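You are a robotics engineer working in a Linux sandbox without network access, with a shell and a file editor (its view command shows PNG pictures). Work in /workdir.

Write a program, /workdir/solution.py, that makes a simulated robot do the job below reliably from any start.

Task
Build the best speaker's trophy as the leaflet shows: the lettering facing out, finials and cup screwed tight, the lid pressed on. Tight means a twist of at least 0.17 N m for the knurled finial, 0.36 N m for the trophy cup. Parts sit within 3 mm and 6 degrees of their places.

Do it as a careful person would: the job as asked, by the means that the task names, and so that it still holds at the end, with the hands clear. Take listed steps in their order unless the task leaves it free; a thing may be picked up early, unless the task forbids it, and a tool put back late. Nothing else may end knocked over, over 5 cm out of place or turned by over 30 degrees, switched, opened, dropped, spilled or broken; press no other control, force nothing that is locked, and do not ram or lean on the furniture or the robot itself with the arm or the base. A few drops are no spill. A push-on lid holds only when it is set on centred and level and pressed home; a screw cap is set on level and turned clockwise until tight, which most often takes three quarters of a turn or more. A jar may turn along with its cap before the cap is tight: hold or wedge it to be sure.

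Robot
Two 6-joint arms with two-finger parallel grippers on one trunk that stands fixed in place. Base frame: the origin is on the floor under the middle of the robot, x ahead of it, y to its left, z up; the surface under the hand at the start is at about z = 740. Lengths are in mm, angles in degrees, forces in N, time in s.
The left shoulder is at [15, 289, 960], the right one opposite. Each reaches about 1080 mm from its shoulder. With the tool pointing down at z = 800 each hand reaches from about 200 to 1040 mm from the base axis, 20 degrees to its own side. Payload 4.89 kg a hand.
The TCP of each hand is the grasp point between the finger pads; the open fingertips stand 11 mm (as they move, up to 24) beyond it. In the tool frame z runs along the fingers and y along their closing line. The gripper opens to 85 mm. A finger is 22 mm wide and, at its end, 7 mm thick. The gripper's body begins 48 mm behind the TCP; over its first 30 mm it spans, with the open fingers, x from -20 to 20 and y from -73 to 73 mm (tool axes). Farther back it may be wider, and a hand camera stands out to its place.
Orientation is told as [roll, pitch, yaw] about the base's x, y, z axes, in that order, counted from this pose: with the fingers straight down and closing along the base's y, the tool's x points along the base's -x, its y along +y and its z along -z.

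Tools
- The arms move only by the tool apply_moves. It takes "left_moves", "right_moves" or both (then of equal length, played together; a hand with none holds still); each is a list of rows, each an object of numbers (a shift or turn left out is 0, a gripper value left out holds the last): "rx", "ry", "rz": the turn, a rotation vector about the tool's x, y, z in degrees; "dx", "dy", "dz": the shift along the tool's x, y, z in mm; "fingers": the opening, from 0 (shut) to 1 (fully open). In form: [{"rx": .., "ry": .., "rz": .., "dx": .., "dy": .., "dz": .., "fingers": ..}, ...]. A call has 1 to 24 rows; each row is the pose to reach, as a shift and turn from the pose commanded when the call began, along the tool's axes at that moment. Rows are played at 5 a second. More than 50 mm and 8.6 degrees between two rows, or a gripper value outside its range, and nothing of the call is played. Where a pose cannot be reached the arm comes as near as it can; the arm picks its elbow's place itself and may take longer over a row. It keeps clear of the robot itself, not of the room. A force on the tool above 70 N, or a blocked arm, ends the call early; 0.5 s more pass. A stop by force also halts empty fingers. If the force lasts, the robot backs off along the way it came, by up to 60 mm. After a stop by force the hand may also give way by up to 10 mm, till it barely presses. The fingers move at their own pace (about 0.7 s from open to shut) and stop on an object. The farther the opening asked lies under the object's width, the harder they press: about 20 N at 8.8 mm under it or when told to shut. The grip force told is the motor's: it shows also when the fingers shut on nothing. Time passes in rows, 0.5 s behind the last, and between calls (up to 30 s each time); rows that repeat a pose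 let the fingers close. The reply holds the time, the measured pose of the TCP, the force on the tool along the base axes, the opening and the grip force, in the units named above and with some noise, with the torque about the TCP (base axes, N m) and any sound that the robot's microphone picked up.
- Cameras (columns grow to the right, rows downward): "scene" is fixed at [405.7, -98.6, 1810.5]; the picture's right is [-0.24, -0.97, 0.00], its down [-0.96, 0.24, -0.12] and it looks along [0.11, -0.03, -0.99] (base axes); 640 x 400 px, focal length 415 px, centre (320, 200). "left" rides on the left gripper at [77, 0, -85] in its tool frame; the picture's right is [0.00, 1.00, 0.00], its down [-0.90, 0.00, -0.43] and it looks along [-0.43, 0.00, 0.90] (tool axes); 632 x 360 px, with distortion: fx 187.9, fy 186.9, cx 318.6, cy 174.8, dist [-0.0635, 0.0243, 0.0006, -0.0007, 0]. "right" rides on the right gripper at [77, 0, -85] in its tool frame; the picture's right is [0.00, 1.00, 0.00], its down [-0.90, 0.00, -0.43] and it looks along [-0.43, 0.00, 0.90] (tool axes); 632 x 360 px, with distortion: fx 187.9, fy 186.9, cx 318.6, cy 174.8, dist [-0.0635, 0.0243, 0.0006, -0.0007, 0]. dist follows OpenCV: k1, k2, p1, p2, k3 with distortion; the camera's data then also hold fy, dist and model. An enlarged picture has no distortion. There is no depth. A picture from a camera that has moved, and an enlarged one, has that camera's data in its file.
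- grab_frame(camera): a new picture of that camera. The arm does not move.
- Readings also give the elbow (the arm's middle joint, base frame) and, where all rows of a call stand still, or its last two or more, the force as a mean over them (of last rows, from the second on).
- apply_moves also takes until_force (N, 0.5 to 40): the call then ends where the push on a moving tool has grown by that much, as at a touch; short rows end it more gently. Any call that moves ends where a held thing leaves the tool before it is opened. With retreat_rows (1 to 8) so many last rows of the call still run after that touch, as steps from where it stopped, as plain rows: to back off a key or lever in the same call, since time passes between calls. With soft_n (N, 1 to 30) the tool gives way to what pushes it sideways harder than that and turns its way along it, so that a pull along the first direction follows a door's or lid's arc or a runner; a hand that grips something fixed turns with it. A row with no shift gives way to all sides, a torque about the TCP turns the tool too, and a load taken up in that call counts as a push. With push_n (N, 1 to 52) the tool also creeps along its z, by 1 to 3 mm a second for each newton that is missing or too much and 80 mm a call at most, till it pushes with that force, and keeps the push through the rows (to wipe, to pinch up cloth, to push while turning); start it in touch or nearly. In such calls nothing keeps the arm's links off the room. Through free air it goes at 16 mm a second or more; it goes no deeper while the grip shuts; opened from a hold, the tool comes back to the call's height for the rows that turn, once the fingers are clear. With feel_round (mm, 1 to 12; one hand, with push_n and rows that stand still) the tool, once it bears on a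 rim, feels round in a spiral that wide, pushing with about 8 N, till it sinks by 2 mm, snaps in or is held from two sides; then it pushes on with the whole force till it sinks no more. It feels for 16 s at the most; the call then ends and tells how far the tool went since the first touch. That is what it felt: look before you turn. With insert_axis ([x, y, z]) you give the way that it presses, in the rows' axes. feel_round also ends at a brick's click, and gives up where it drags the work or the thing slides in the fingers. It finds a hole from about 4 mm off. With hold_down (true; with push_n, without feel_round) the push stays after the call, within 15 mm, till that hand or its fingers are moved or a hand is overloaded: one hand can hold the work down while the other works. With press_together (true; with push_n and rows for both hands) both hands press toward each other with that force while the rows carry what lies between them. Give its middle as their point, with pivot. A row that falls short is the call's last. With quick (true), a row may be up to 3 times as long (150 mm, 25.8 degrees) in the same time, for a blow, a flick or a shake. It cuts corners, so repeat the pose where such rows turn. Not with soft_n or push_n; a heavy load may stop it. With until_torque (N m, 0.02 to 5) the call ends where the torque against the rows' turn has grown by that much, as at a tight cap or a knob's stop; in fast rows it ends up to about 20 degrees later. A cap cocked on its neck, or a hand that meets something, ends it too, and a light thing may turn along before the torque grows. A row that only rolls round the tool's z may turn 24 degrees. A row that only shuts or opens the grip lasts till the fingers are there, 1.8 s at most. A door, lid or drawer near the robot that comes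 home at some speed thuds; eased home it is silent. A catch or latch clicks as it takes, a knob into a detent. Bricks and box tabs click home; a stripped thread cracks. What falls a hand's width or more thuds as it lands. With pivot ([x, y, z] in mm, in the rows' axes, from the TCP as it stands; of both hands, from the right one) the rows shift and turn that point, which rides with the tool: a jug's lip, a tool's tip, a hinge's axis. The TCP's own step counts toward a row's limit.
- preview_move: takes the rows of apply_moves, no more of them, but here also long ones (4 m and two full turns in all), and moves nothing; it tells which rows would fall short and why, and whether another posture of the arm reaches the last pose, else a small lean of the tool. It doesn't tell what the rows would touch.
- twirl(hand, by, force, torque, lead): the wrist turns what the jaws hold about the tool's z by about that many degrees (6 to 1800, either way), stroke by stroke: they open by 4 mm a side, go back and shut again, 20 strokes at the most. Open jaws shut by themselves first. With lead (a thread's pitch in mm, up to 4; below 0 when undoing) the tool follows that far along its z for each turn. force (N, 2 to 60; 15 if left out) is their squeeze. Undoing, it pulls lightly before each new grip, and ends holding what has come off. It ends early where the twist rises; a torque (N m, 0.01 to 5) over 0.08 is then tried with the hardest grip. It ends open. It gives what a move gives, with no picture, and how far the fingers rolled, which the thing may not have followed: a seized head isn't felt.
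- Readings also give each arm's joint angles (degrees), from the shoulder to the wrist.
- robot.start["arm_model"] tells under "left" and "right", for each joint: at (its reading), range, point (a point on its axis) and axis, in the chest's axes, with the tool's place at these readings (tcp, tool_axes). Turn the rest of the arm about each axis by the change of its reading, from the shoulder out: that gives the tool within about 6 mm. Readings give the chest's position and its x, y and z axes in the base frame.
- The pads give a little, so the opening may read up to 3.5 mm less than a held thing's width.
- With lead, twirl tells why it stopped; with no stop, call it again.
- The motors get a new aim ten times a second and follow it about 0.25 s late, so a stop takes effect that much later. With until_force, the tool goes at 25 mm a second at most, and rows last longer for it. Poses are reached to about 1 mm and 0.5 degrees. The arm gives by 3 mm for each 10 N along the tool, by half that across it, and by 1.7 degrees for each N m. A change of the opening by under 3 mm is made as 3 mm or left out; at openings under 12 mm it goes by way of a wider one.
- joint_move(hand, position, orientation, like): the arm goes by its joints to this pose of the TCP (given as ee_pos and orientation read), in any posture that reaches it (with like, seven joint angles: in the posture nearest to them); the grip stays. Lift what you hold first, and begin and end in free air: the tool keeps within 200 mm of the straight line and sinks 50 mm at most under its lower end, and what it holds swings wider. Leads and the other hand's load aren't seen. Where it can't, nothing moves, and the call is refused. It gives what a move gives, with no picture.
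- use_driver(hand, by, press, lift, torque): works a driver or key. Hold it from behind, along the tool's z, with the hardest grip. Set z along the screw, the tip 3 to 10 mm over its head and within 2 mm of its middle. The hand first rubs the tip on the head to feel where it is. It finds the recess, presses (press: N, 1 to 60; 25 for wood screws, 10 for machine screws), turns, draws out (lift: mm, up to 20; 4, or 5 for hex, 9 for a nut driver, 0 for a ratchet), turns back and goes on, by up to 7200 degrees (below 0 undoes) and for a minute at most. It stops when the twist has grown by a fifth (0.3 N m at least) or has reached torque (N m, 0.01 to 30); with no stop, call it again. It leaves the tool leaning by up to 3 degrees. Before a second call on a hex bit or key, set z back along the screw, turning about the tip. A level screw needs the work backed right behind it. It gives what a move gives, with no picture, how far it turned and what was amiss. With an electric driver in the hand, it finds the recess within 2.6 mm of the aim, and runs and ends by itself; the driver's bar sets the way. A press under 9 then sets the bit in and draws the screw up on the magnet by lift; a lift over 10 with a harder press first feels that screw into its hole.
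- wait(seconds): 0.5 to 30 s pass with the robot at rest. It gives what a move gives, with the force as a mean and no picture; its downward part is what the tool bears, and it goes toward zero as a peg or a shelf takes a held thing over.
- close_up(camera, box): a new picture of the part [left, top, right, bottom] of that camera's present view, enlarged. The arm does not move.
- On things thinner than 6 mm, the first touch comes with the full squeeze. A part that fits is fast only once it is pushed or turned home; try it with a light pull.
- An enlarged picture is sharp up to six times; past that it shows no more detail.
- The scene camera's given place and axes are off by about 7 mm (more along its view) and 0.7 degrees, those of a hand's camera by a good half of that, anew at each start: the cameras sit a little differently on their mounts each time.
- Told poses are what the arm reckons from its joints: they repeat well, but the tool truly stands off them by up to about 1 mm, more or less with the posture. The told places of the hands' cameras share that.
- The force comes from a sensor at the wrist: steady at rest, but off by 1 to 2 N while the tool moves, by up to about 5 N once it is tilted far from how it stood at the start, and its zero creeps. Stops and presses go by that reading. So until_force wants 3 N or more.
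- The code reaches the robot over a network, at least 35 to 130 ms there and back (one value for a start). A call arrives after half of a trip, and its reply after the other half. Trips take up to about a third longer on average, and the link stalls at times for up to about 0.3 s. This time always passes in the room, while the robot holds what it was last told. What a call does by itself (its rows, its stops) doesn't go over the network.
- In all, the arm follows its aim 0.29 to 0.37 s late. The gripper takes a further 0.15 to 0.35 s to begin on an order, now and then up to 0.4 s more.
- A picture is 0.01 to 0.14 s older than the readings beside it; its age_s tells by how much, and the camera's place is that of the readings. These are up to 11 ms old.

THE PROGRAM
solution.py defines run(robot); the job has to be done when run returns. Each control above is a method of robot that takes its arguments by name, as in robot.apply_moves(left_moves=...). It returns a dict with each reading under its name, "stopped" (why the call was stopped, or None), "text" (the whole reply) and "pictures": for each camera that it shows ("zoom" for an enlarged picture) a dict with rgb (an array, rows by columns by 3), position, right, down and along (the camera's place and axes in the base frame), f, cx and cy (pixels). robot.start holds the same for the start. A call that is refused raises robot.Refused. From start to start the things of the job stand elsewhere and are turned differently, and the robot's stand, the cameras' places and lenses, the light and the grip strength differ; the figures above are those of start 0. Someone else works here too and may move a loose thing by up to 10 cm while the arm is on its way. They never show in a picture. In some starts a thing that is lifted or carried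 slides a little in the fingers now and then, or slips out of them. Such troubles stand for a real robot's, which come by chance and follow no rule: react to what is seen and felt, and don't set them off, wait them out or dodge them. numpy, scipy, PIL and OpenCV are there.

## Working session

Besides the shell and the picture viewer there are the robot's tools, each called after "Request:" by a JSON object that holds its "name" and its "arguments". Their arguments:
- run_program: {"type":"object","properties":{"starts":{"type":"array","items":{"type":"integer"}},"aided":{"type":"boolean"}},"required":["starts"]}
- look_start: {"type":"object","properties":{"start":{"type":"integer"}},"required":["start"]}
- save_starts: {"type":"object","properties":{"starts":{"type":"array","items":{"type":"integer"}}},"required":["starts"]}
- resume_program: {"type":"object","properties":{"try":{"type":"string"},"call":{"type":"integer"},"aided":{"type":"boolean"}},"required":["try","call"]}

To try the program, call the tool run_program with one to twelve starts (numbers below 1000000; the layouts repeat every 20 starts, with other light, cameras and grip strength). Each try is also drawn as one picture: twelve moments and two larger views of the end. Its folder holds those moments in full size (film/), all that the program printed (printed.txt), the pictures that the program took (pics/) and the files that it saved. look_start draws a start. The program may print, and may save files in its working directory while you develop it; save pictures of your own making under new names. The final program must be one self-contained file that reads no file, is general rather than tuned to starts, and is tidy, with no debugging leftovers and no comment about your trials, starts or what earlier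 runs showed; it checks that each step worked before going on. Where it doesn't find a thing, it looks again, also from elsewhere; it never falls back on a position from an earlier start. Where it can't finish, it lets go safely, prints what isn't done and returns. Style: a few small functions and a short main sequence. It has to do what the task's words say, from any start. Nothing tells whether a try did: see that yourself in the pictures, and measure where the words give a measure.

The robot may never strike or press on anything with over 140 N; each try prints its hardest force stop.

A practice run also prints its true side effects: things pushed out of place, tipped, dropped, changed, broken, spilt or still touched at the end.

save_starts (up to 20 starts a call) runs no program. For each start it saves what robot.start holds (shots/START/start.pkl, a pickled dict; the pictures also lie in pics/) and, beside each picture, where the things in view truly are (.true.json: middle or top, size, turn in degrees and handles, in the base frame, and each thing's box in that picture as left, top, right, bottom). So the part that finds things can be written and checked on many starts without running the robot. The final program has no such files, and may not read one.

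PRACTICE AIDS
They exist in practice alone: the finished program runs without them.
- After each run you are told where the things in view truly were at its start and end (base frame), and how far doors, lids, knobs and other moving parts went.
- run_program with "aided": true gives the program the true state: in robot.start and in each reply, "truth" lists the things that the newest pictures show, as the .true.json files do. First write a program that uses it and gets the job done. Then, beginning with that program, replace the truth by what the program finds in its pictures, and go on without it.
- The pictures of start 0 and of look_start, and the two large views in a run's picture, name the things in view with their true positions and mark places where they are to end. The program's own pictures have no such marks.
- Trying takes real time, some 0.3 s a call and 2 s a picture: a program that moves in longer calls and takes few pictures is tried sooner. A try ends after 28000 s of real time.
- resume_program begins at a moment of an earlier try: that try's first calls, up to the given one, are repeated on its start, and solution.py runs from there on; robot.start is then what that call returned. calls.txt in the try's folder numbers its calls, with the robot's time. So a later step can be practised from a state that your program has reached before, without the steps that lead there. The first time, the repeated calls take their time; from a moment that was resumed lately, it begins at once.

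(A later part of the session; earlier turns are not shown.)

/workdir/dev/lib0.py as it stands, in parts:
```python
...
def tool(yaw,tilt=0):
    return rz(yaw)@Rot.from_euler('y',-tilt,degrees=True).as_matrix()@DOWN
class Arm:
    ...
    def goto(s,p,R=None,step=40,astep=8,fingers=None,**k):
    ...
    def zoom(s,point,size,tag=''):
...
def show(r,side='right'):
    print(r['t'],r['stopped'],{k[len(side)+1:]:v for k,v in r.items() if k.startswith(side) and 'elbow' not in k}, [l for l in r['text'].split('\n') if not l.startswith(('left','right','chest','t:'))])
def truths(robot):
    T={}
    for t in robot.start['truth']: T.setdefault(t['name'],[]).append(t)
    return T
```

Request:
{"name": "run_program", "arguments": {"starts": [6], "aided": true}}

```text
start 6: the program ran to its end; ended at 34 s after 50 calls; force stops 0; side effects: none; picture: runs/003_start6/film.png
truly, at the start (base frame, mm): trophy base middle [558.0, -92.0, 806.0], turned -89.0 degrees; engraved plate middle [679.0, -116.0, 761.0], turned -84.0 degrees; speech bubble middle [688.0, -197.0, 771.0], turned -84.0 degrees; column foot middle [446.0, -285.0, 745.0], turned 122.0 degrees; trophy column middle [590.0, -237.0, 774.0], turned 125.0 degrees; column foot middle [472.0, 177.0, 745.0], turned -123.0 degrees; trophy column middle [593.0, 78.0, 774.0], turned 179.0 degrees; marble shelf middle [725.0, 199.0, 762.0], turned -161.0 degrees; short riser middle [528.0, 34.0, 751.0], turned 3.0 degrees; knurled finial middle [309.0, -227.0, 753.0], turned 125.0 degrees; knurled finial middle [523.0, -379.0, 753.0], turned -108.0 degrees; trophy cup middle [617.0, -348.0, 769.0], turned -179.0 degrees; trophy lid middle [422.0, -149.0, 769.0], turned 104.0 degrees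; plate holder middle [682.0, -147.0, 748.0], turned -84.0 degrees; leaflet middle [829.0, -161.0, 873.0], turned -89.0 degrees
truly, at the end (base frame, mm): trophy base middle [558.0, -92.0, 806.0], turned -89.0 degrees; engraved plate middle [679.0, -116.0, 761.0], turned -84.0 degrees; speech bubble middle [688.0, -197.0, 771.0], turned -84.0 degrees; column foot middle [446.0, -285.0, 745.0], turned 122.0 degrees; trophy column middle [590.0, -237.0, 774.0], turned 125.0 degrees; column foot middle [472.0, 177.0, 745.0], turned -123.0 degrees; trophy column middle [593.0, 78.0, 774.0], turned 179.0 degrees; marble shelf middle [725.0, 199.0, 762.0], turned -161.0 degrees; short riser middle [528.0, 34.0, 751.0], turned 3.0 degrees; knurled finial middle [309.0, -227.0, 753.0], turned 125.0 degrees; knurled finial middle [523.0, -379.0, 753.0], turned -108.0 degrees; trophy cup middle [617.0, -348.0, 769.0], turned -179.0 degrees; trophy lid middle [422.0, -149.0, 769.0], turned 104.0 degrees; plate holder middle [682.0, -147.0, 748.0], turned -84.0 degrees; leaflet middle [829.0, -161.0, 873.0], turned -89.0 degrees
26531982422
9.1 None {'ee_pos': [590.7, -92.6, 920.5], 'orientation': [0.3, 25.4, 0.2], 'contact_force': [-0.5, -0.1, 0.7], 'ft_torque': [0.01, -0.12, -0.01], 'finger_gap': 85.2, 'gripper_force': 0.1, 'joint angles': [16.4, 34.4, 0.0, 75.0, 84.9, 82.8, 14.7], "joints allow a turn about the tool's z of": [160.0, -190.0]} []
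33.80908441543579
12.9 None {'ee_pos': [558.2, -126.3, 920.1], 'orientation': [0.1, 0.1, 89.8], 'contact_force': [0.2, 0.0, -0.1], 'ft_torque': [0.0, 0.04, 0.0], 'finger_gap': 85.2, 'gripper_force': 0.0, 'joint angles': [17.1, 17.5, 0.0, 103.7, 121.1, 90.0, -72.6], "joints allow a turn about the tool's z of": [240.0, -100.0]} []
47.06244206428528
18.9 None {'ee_pos': [558.3, -57.7, 919.2], 'orientation': [-0.2, -0.3, -90.0], 'contact_force': [-0.3, -0.2, 0.2], 'ft_torque': [0.03, -0.05, -0.01], 'finger_gap': 85.2, 'gripper_force': 0.1, 'joint angles': [23.6, 22.2, 0.0, 97.1, 119.0, 90.2, 113.5], "joints allow a turn about the tool's z of": [60.0, -280.0]} []
69.70138025283813
22.7 None {'ee_pos': [431.9, -92.1, 916.5], 'orientation': [0.1, -25.5, 0.2], 'contact_force': [1.1, -0.1, -1.2], 'ft_torque': [0.02, 0.08, 0.02], 'finger_gap': 85.2, 'gripper_force': 0.0, 'joint angles': [32.2, 5.4, 0.0, 131.4, 158.9, 103.1, 29.4], "joints allow a turn about the tool's z of": [140.0, -200.0]} []
86.33055424690247
25.6 None {'ee_pos': [501.2, -189.6, 925.9], 'orientation': [0.2, -20.0, 59.8], 'contact_force': [-0.8, -0.2, 0.8], 'ft_torque': [-0.01, -0.08, -0.03], 'finger_gap': 85.2, 'gripper_force': 0.0, 'joint angles': [3.5, 1.4, 0.0, 128.4, 141.0, 73.4, -54.7], "joints allow a turn about the tool's z of": [230.0, -120.0]} []
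102.49712014198303
30.0 None {'ee_pos': [501.8, 5.5, 926.1], 'orientation': [-0.2, -20.0, -59.8], 'contact_force': [0.7, -0.8, -1.4], 'ft_torque': [0.06, 0.08, 0.0], 'finger_gap': 85.2, 'gripper_force': 0.0, 'joint angles': [39.0, 25.0, 0.0, 93.3, 114.9, 109.8, 99.5], "joints allow a turn about the tool's z of": [70.0, -270.0]} []
122.35719752311707
33.6 None {'ee_pos': [540.6, -55.5, 924.6], 'orientation': [10.8, -1.8, -146.6], 'contact_force': [0.4, -0.4, -0.8], 'ft_torque': [0.03, 0.06, 0.01], 'finger_gap': 85.2, 'gripper_force': 0.0, 'joint angles': [28.8, 21.8, 0.0, 97.3, 118.2, 100.9, 175.3], 'hand out of reach, approached as far as the arm can': 'row 12 (row 12: joint 6 at its end (1 is at the shoulder); short by 4.0 mm and 9.0 degrees)', "joints allow a turn about the tool's z of": [0.0, -350.0]} []
139.32590651512146
```

View /workdir/tmp/scenes1.png

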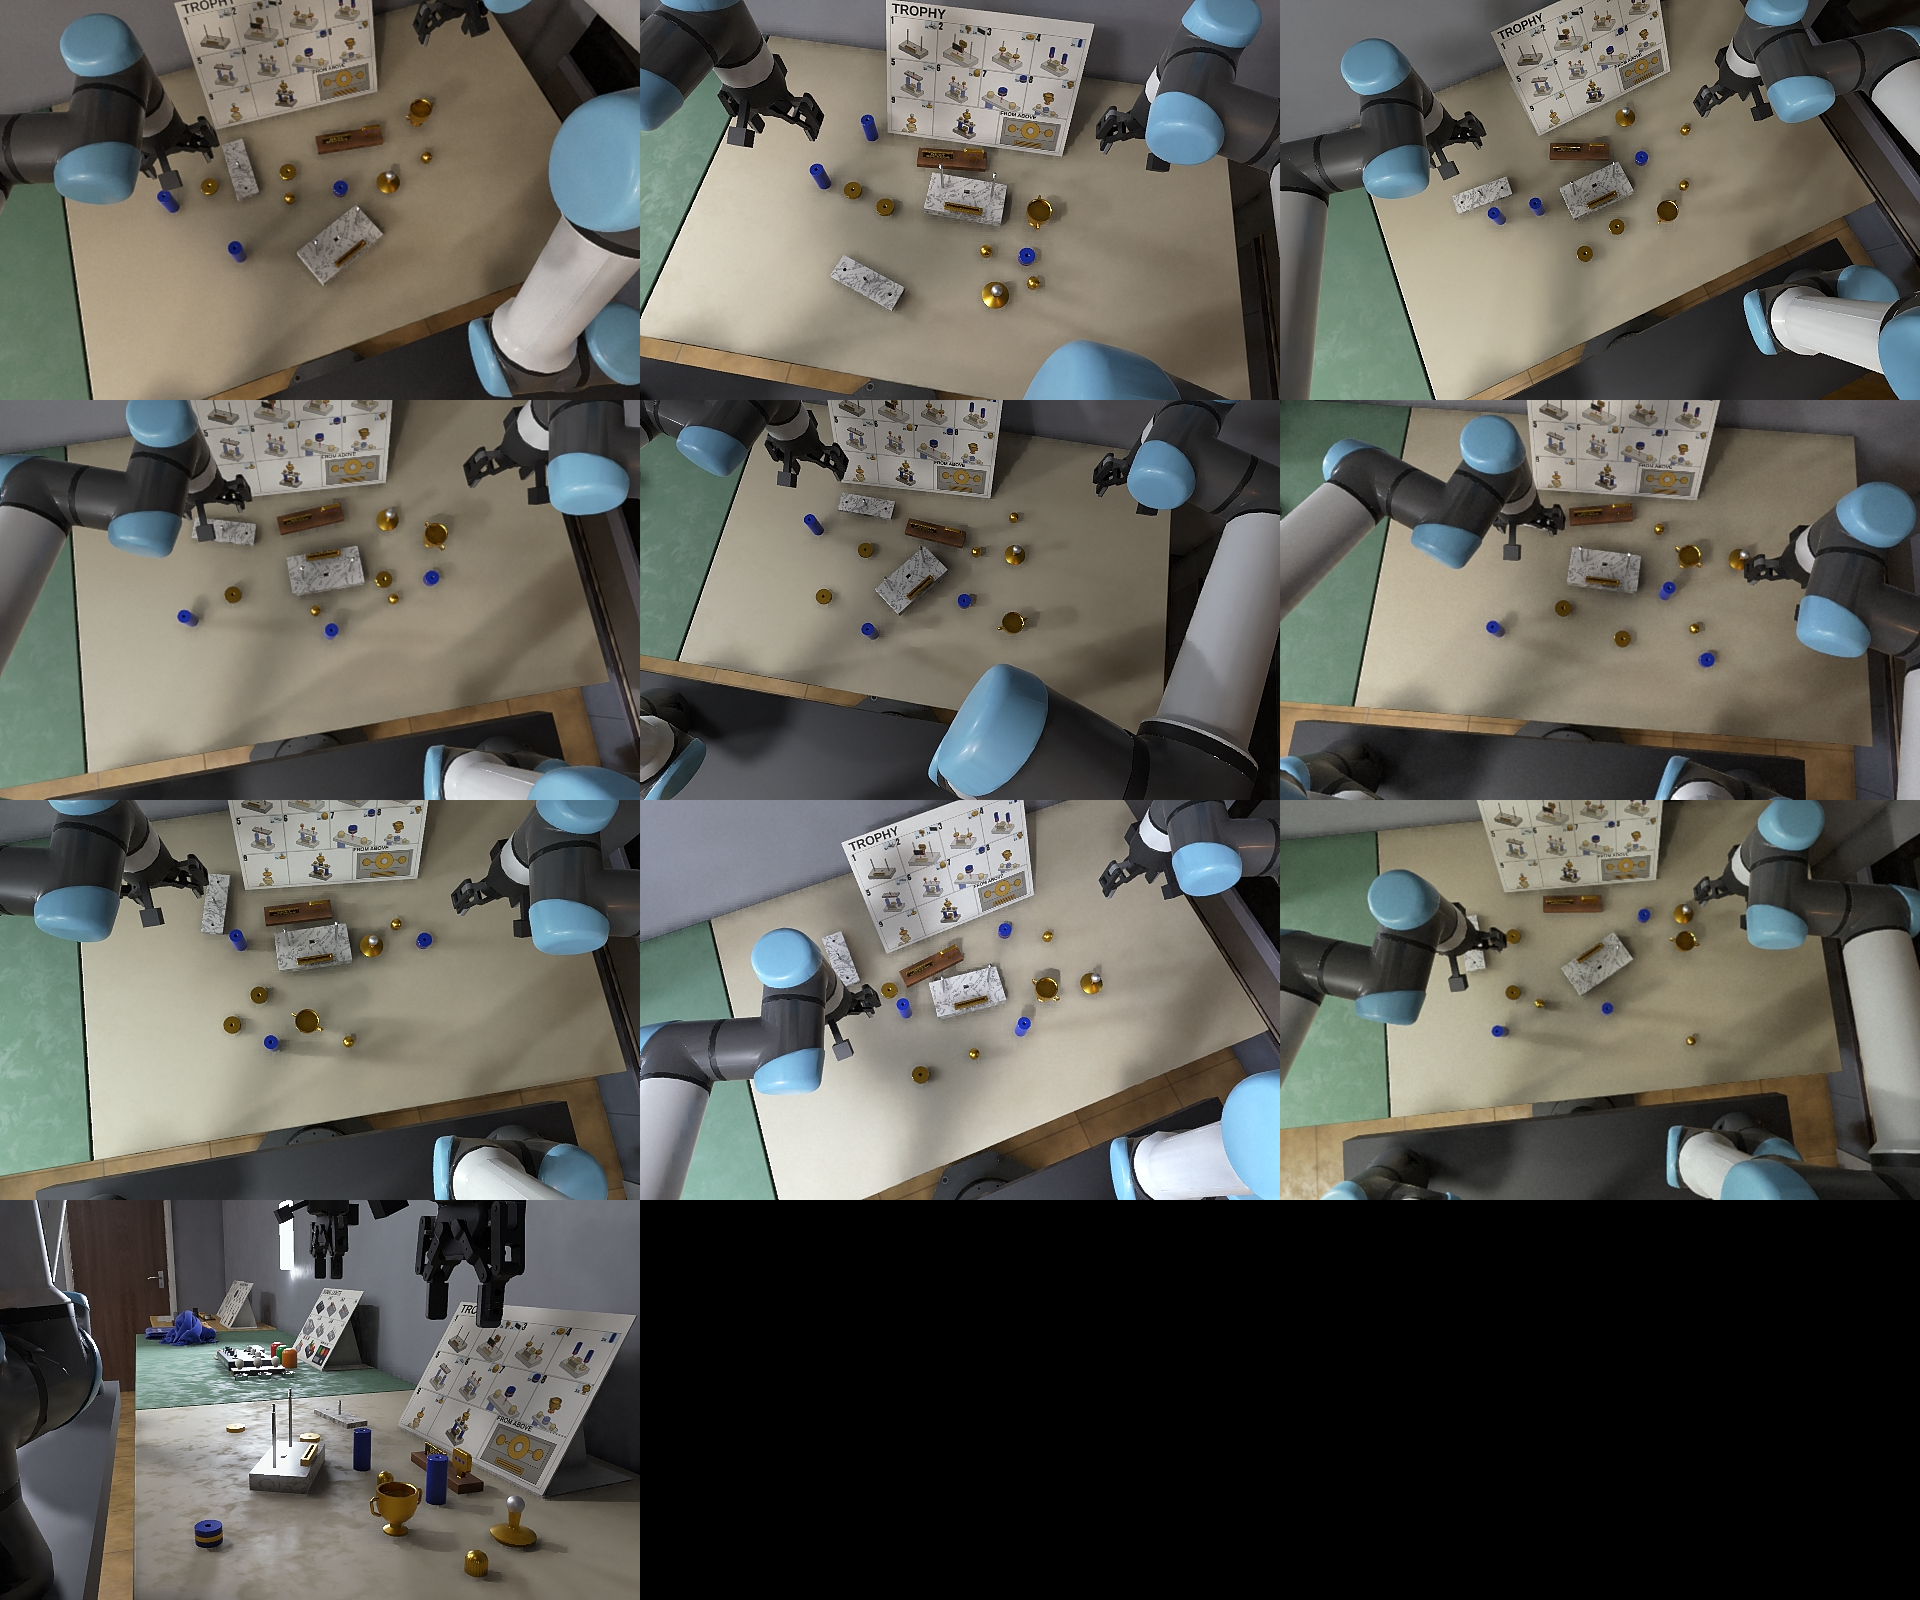

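```bash
cd /workdir; head -30 runs/003_start6/printed.txt; cat > dev/mont.py <<'E'
import sys,pickle,glob,numpy as np
from PIL import Image,ImageDraw
def mont(ims,out,cols=3,labels=None,scale=1):
    ims=[Image.fromarray(i) if isinstance(i,np.ndarray) else i for i in ims]
    if scale!=1: ims=[i.resize((int(i.width*scale),int(i.height*scale)),Image.LANCZOS) for i in ims]
    w=max(i.width for i in ims)+4;h=max(i.height for i in ims)+4
    W=Image.new('RGB',(w*cols,h*((len(ims)+cols-1)//cols)))
    for j,i in enumerate(ims):
        W.paste(i,(w*(j%cols),h*(j//cols)))
        ImageDraw.Draw(W).text((w*(j%cols)+3,h*(j//cols)+3),str(labels[j] if labels else j),fill=(255,0,0))
    W.save(out)
if __name__=='__main__':
    mont([Image.open(f).convert('RGB') for f in sys.argv[3:]],sys.argv[1],int(sys.argv[2]),[f.split('/')[-1] for f in sys.argv[3:]])
E
ls runs/003_start6; python3 -c "
import sys;sys.path.insert(0,'dev')
from mont import *
L=pickle.load(open('runs/003_start6/log.pkl','rb'))
mont([l['pic']['rgb'] for l in L[:10]+L[20:22]],'tmp/a.png')
for l in L[:5]: print({k:v for k,v in l['pic'].items() if k!='rgb'},l['pic']['rgb'].shape,l.get('box'))
"
```

```text
3.1 None {'ee_pos': [399.5, 479.9, 1080.1], 'orientation': [-0.1, -0.1, 0.0], 'contact_force': [0.0, -0.4, 0.0], 'ft_torque': [0.07, -0.02, -0.01], 'finger_gap': 85.2, 'gripper_force': 0.1, 'joint angles': [-32.9, -24.1, 0.0, 117.9, 93.8, 89.9, -33.0], "joints allow a turn about the tool's z of": [140.0, -200.0]} []
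t: 3.1
left_ee_pos: [399.5, 479.9, 1080.1]
left_orientation: [-0.1, -0.1, 0.0]
left_contact_force: [0.0, -0.4, 0.0]
left_ft_torque: [0.07, -0.02, -0.01]
left_finger_gap: 85.2
left_gripper_force: 0.1
left_joint angles: [-32.9, -24.1, 0.0, 117.9, 93.8, 89.9, -33.0]
left_elbow: [-82.2, 320.1, 1348.2]
right_ee_pos: [542.4, -417.8, 1015.9]
right_orientation: [0.0, 0.0, 0.0]
right_contact_force: [-0.1, 0.0, 0.0]
right_ft_torque: [0.0, -0.01, 0.0]
right_finger_gap: 85.2
right_gripper_force: 0.0
right_joint angles: [-15.9, -1.0, 0.0, 109.9, 108.9, 90.0, -15.9]
right_elbow: [55.0, -411.0, 1384.9]
left joints allow a turn about the tool's z of: [140.0, -200.0]
chest position: [-0.3, 0.1, 960.1]
chest axes: [[1.0, 0.0001, 0.0], [-0.0001, 1.0, 0.0], [0.0, 0.0, 1.0]] [] 5.430949687957764
7.0 None {'ee_pos': [522.7, -91.5, 919.2], 'orientation': [0.0, 0.0, 0.0], 'contact_force': [-0.4, -0.6, 0.2], 'ft_torque': [0.08, -0.05, 0.01], 'finger_gap': 85.2, 'gripper_force': 0.1, 'joint angles': [21.7, 16.2, 0.0, 105.6, 121.8, 90.0, 21.8], "joints allow a turn about the tool's z of": [150.0, -190.0]} []
21.51726531982422
9.1 None {'ee_pos': [590.7, -92.6, 920.5], 'orientation': [0.3, 25.4, 0.2], 'contact_force': [-0.5, -0.1, 0.7], 'ft_torque': [0.01, -0.12, -0.01], 'finger_gap': 85.2, 'gripper_force': 0.1, 'joint angles': [16.4, 34.4, 0.0, 75.0, 84.9, 82.8, 14.7], "joints allow a turn about the tool's z of": [160.0, -190.0]} []
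33.80908441543579
12.9 None {'ee_pos': [558.2, -126.3, 920.1], 'orientation': [0.1, 0.1, 89.8], 'contact_force': [0.2, 0.0, -0.1], 'ft_torque': [0.0, 0.04, 0.0], 'finger_gap': 85.2, 'gripper_force': 0.0, 'joint angles': [17.1, 17.5, 0.0, 103.7, 121.1, 90.0, -72.6], "joints allow a turn about the tool's z of": [240.0, -100.0]} []
47.06244206428528
18.9 None {'ee_pos': [558.3, -57.7, 919.2], 'orientation': [-0.2, -0.3, -90.0], 'contact_force': [-0.3, -0.2, 0.2], 'ft_torque': [0.03, -0.05, -0.01], 'finger_gap': 85.2, 'gripper_force': 0.1, 'joint angles': [23.6, 22.2, 0.0, 97.1, 119.0, 90.2, 113.5], "joints allow a turn about the tool's z of": [60.0, -280.0]} []
69.70138025283813
22.7 None {'ee_pos': [431.9, -92.1, 916.5], 'orientation': [0.1, -25.5, 0.2], 'contact_force': [1.1, -0.1, -1.2], 'ft_torque': [0.02, 0.08, 0.02], 'finger_gap': 85.2, 'gripper_force': 0.0, 'joint angles': [32.2, 5.4, 0.0, 131.4, 158.9, 103.1, 29.4], "joints allow a turn about the tool's z of": [140.0, -200.0]} []
calls.txt
film
film.png
log.pkl
pics
printed.txt
solution.py
{'position': array([ 445.5,  -91.7, 1004. ]), 'right': array([ 1.0e-04,  1.0e+00, -1.7e-03]), 'down': array([9.030e-01, 6.000e-04, 4.296e-01]), 'along': array([ 0.4296, -0.0016, -0.903 ]), 'f': 187.9, 'cx': 318.6, 'cy': 174.8, 'fy': 186.9, 'dist': array([-0.0635,  0.0243,  0.0006, -0.0007,  0.    ]), 'model': 'radial', 'age_s': 0.042} (360, 632, 3) None
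{'position': array([ 445.6,  -91.7, 1004. ]), 'right': array([ 1.0e-04,  1.0e+00, -1.5e-03]), 'down': array([9.030e-01, 6.000e-04, 4.296e-01]), 'along': array([ 0.4296, -0.0014, -0.903 ]), 'f': 568.0, 'cx': 317.4, 'cy': 157.8, 'age_s': 0.033} (357, 632, 3) [217, 124, 419, 239]
{'position': array([ 445.6,  -91.8, 1004.1]), 'right': array([ 1.0e-04,  1.0e+00, -1.2e-03]), 'down': array([9.029e-01, 5.000e-04, 4.297e-01]), 'along': array([ 0.4297, -0.0012, -0.9029]), 'f': 1088.8, 'cx': 319.4, 'cy': 180.4, 'age_s': 0.023} (357, 632, 3) [265, 144, 371, 205]
{'position': array([ 445.6,  -91.9, 1004.1]), 'right': array([ 1.0e-04,  1.0e+00, -1.1e-03]), 'down': array([9.029e-01, 4.000e-04, 4.298e-01]), 'along': array([ 0.4298, -0.0011, -0.9029]), 'f': 1066.2, 'cx': 22.6, 'cy': -41.1, 'age_s': 0.047} (357, 632, 3) [316, 182, 422, 243]
{'position': array([ 445.6,  -91.9, 1004.1]), 'right': array([ 1.0e-04,  1.0e+00, -1.1e-03]), 'down': array([9.029e-01, 4.000e-04, 4.298e-01]), 'along': array([ 0.4298, -0.001 , -0.9029]), 'f': 1067.9, 'cx': 616.0, 'cy': -41.2, 'age_s': 0.027} (357, 632, 3) [214, 182, 320, 243]
```

View /workdir/tmp/a.png

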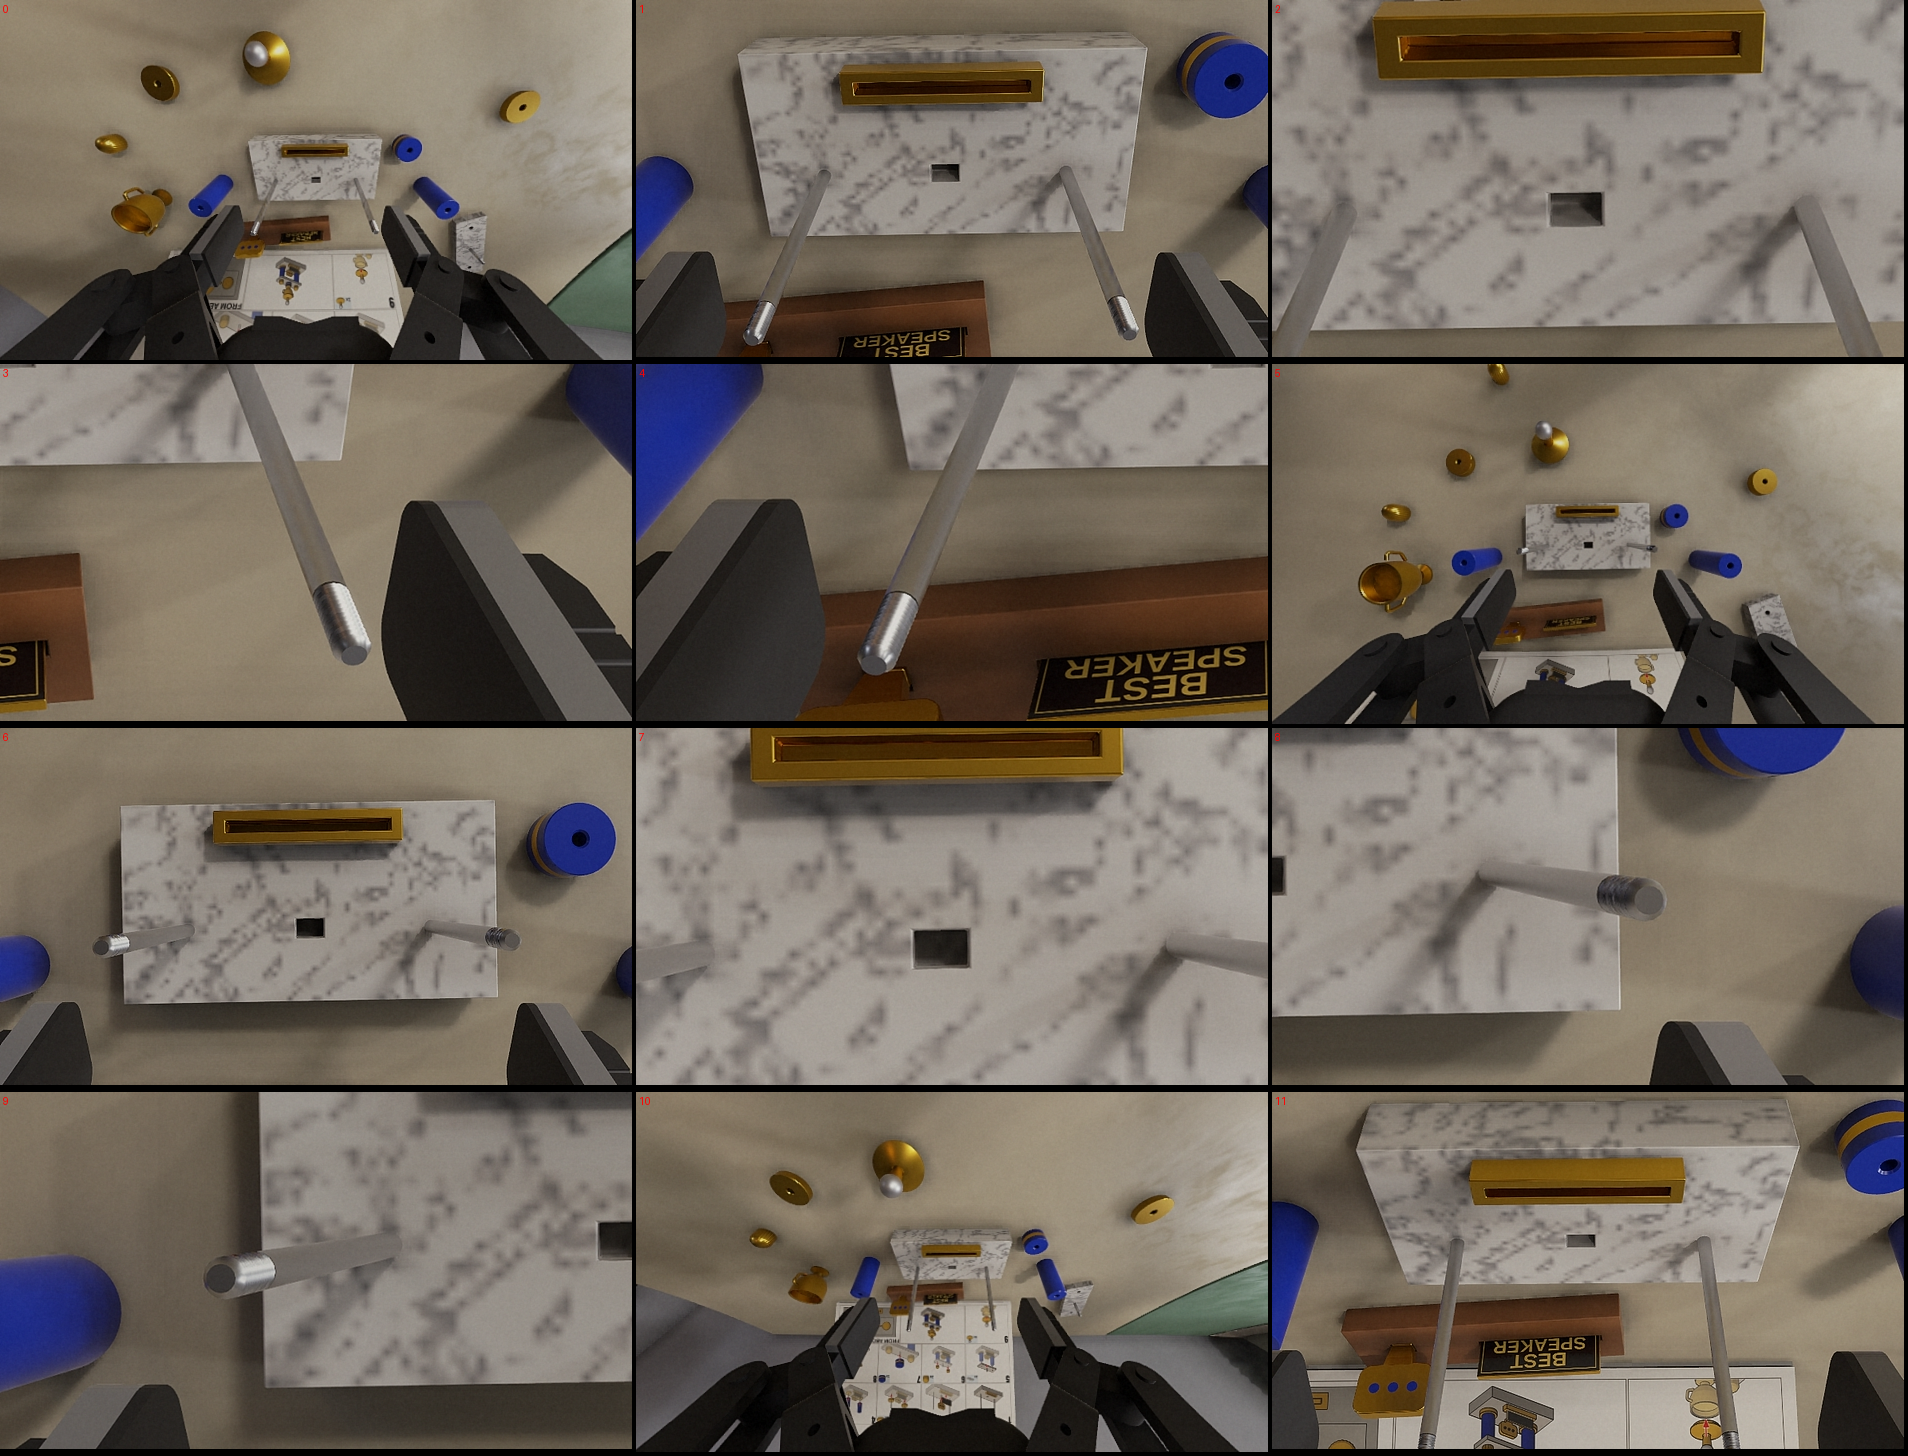

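```bash
cd /workdir; cat dev/lib0.py > solution.py; cat >> solution.py <<'E'
def run(robot):
    T=truths(robot)
    L=Arm(robot,'left'); A=Arm(robot,'right')
    L.goto([400,480,1080],tool(0))
    A.goto([A.p[0],A.p[1],1050])
    def views(name,i,lst,size):
        c=np.array(T[name][i]['centre'])
        for yaw,tilt,dist in lst:
            R=tool(yaw,tilt); along=R@np.array([-.4305,0,.9025])
            p=c-along*dist-R@np.array([77,0,-85.])
            if p[2]<900 or A.p[2]<900:
                A.goto([A.p[0],A.p[1],max(A.p[2],930)])
                A.goto([p[0],p[1],930],R)
            r=A.goto(p,R); r=A.goto(p,R)
            if r['stopped']: show(r)
            A.zoom(c,size,name)
    views('trophy cup',0,[(90,45,230),(0,-25.5,240),(0,10,230),(45,30,230)],110)
    views('knurled finial',1,[(90,45,190),(0,-25.5,190),(0,10,170)],60)
    views('column foot',0,[(90,45,190),(0,-25.5,190),(0,10,170)],60)
    views('trophy lid',0,[(90,45,230),(0,-25.5,230),(70,10,210)],110)
    views('trophy column',0,[(90,30,230),(90,-25.5,240),(90,0,230)],110)
    views('engraved plate',0,[(0,0,260),(0,-25.5,260),(90,0,260),(-90,0,260),(130,-20,260)],110)
    views('speech bubble',0,[(0,0,260),(0,-25.5,260),(90,0,260),(20,20,300)],110)
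    views('plate holder',0,[(0,0,260),(90,0,260),(-90,0,260)],260)
    views('short riser',0,[(-50,30,230),(-50,-25.5,250)],60)
    views('marble shelf',0,[(-71,0,200),(-71,-25.5,220),(19,0,200),(-71,35,220)],220)
    pickle.dump(A.log,open('log.pkl','wb'))
E
```

```text
(no output)
```

Request:
{"name": "run_program", "arguments": {"starts": [6], "aided": true}}

```text
start 6: the program ran to its end; ended at 208 s after 156 calls; force stops 0; side effects: none; picture: runs/004_start6/film.png
truly, at the start (base frame, mm): trophy base middle [558.0, -92.0, 806.0], turned -89.0 degrees; engraved plate middle [679.0, -116.0, 761.0], turned -84.0 degrees; speech bubble middle [688.0, -197.0, 771.0], turned -84.0 degrees; column foot middle [446.0, -285.0, 745.0], turned 122.0 degrees; trophy column middle [590.0, -237.0, 774.0], turned 125.0 degrees; column foot middle [472.0, 177.0, 745.0], turned -123.0 degrees; trophy column middle [593.0, 78.0, 774.0], turned 179.0 degrees; marble shelf middle [725.0, 199.0, 762.0], turned -161.0 degrees; short riser middle [528.0, 34.0, 751.0], turned 3.0 degrees; knurled finial middle [309.0, -227.0, 753.0], turned 125.0 degrees; knurled finial middle [523.0, -379.0, 753.0], turned -108.0 degrees; trophy cup middle [617.0, -348.0, 769.0], turned -179.0 degrees; trophy lid middle [422.0, -149.0, 769.0], turned 104.0 degrees; plate holder middle [682.0, -147.0, 748.0], turned -84.0 degrees; leaflet middle [829.0, -161.0, 873.0], turned -89.0 degrees
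truly, at the end (base frame, mm): trophy base middle [558.0, -92.0, 806.0], turned -89.0 degrees; engraved plate middle [679.0, -116.0, 761.0], turned -84.0 degrees; speech bubble middle [688.0, -197.0, 771.0], turned -84.0 degrees; column foot middle [446.0, -285.0, 745.0], turned 122.0 degrees; trophy column middle [590.0, -237.0, 774.0], turned 125.0 degrees; column foot middle [472.0, 177.0, 745.0], turned -123.0 degrees; trophy column middle [593.0, 78.0, 774.0], turned 179.0 degrees; marble shelf middle [725.0, 199.0, 762.0], turned -161.0 degrees; short riser middle [528.0, 34.0, 751.0], turned 3.0 degrees; knurled finial middle [309.0, -227.0, 753.0], turned 125.0 degrees; knurled finial middle [472.0, -387.0, 753.0], turned -108.0 degrees; trophy cup middle [617.0, -348.0, 769.0], turned -179.0 degrees; trophy lid middle [422.0, -149.0, 769.0], turned 104.0 degrees; plate holder middle [682.0, -147.0, 748.0], turned -84.0 degrees; leaflet middle [829.0, -161.0, 873.0], turned -89.0 degrees
```

```bash
cd /workdir; cat runs/004_start6/printed.txt; python3 -c "
import sys;sys.path.insert(0,'dev')
from mont import *
L=pickle.load(open('runs/004_start6/log.pkl','rb'))
print(len(L))
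mont([l['pic']['rgb'] for l in L[:16]],'tmp/a.png',3,list(range(16)))
mont([l['pic']['rgb'] for l in L[16:]],'tmp/b.png',3,list(range(16,40)))
"
```

```text
34
```

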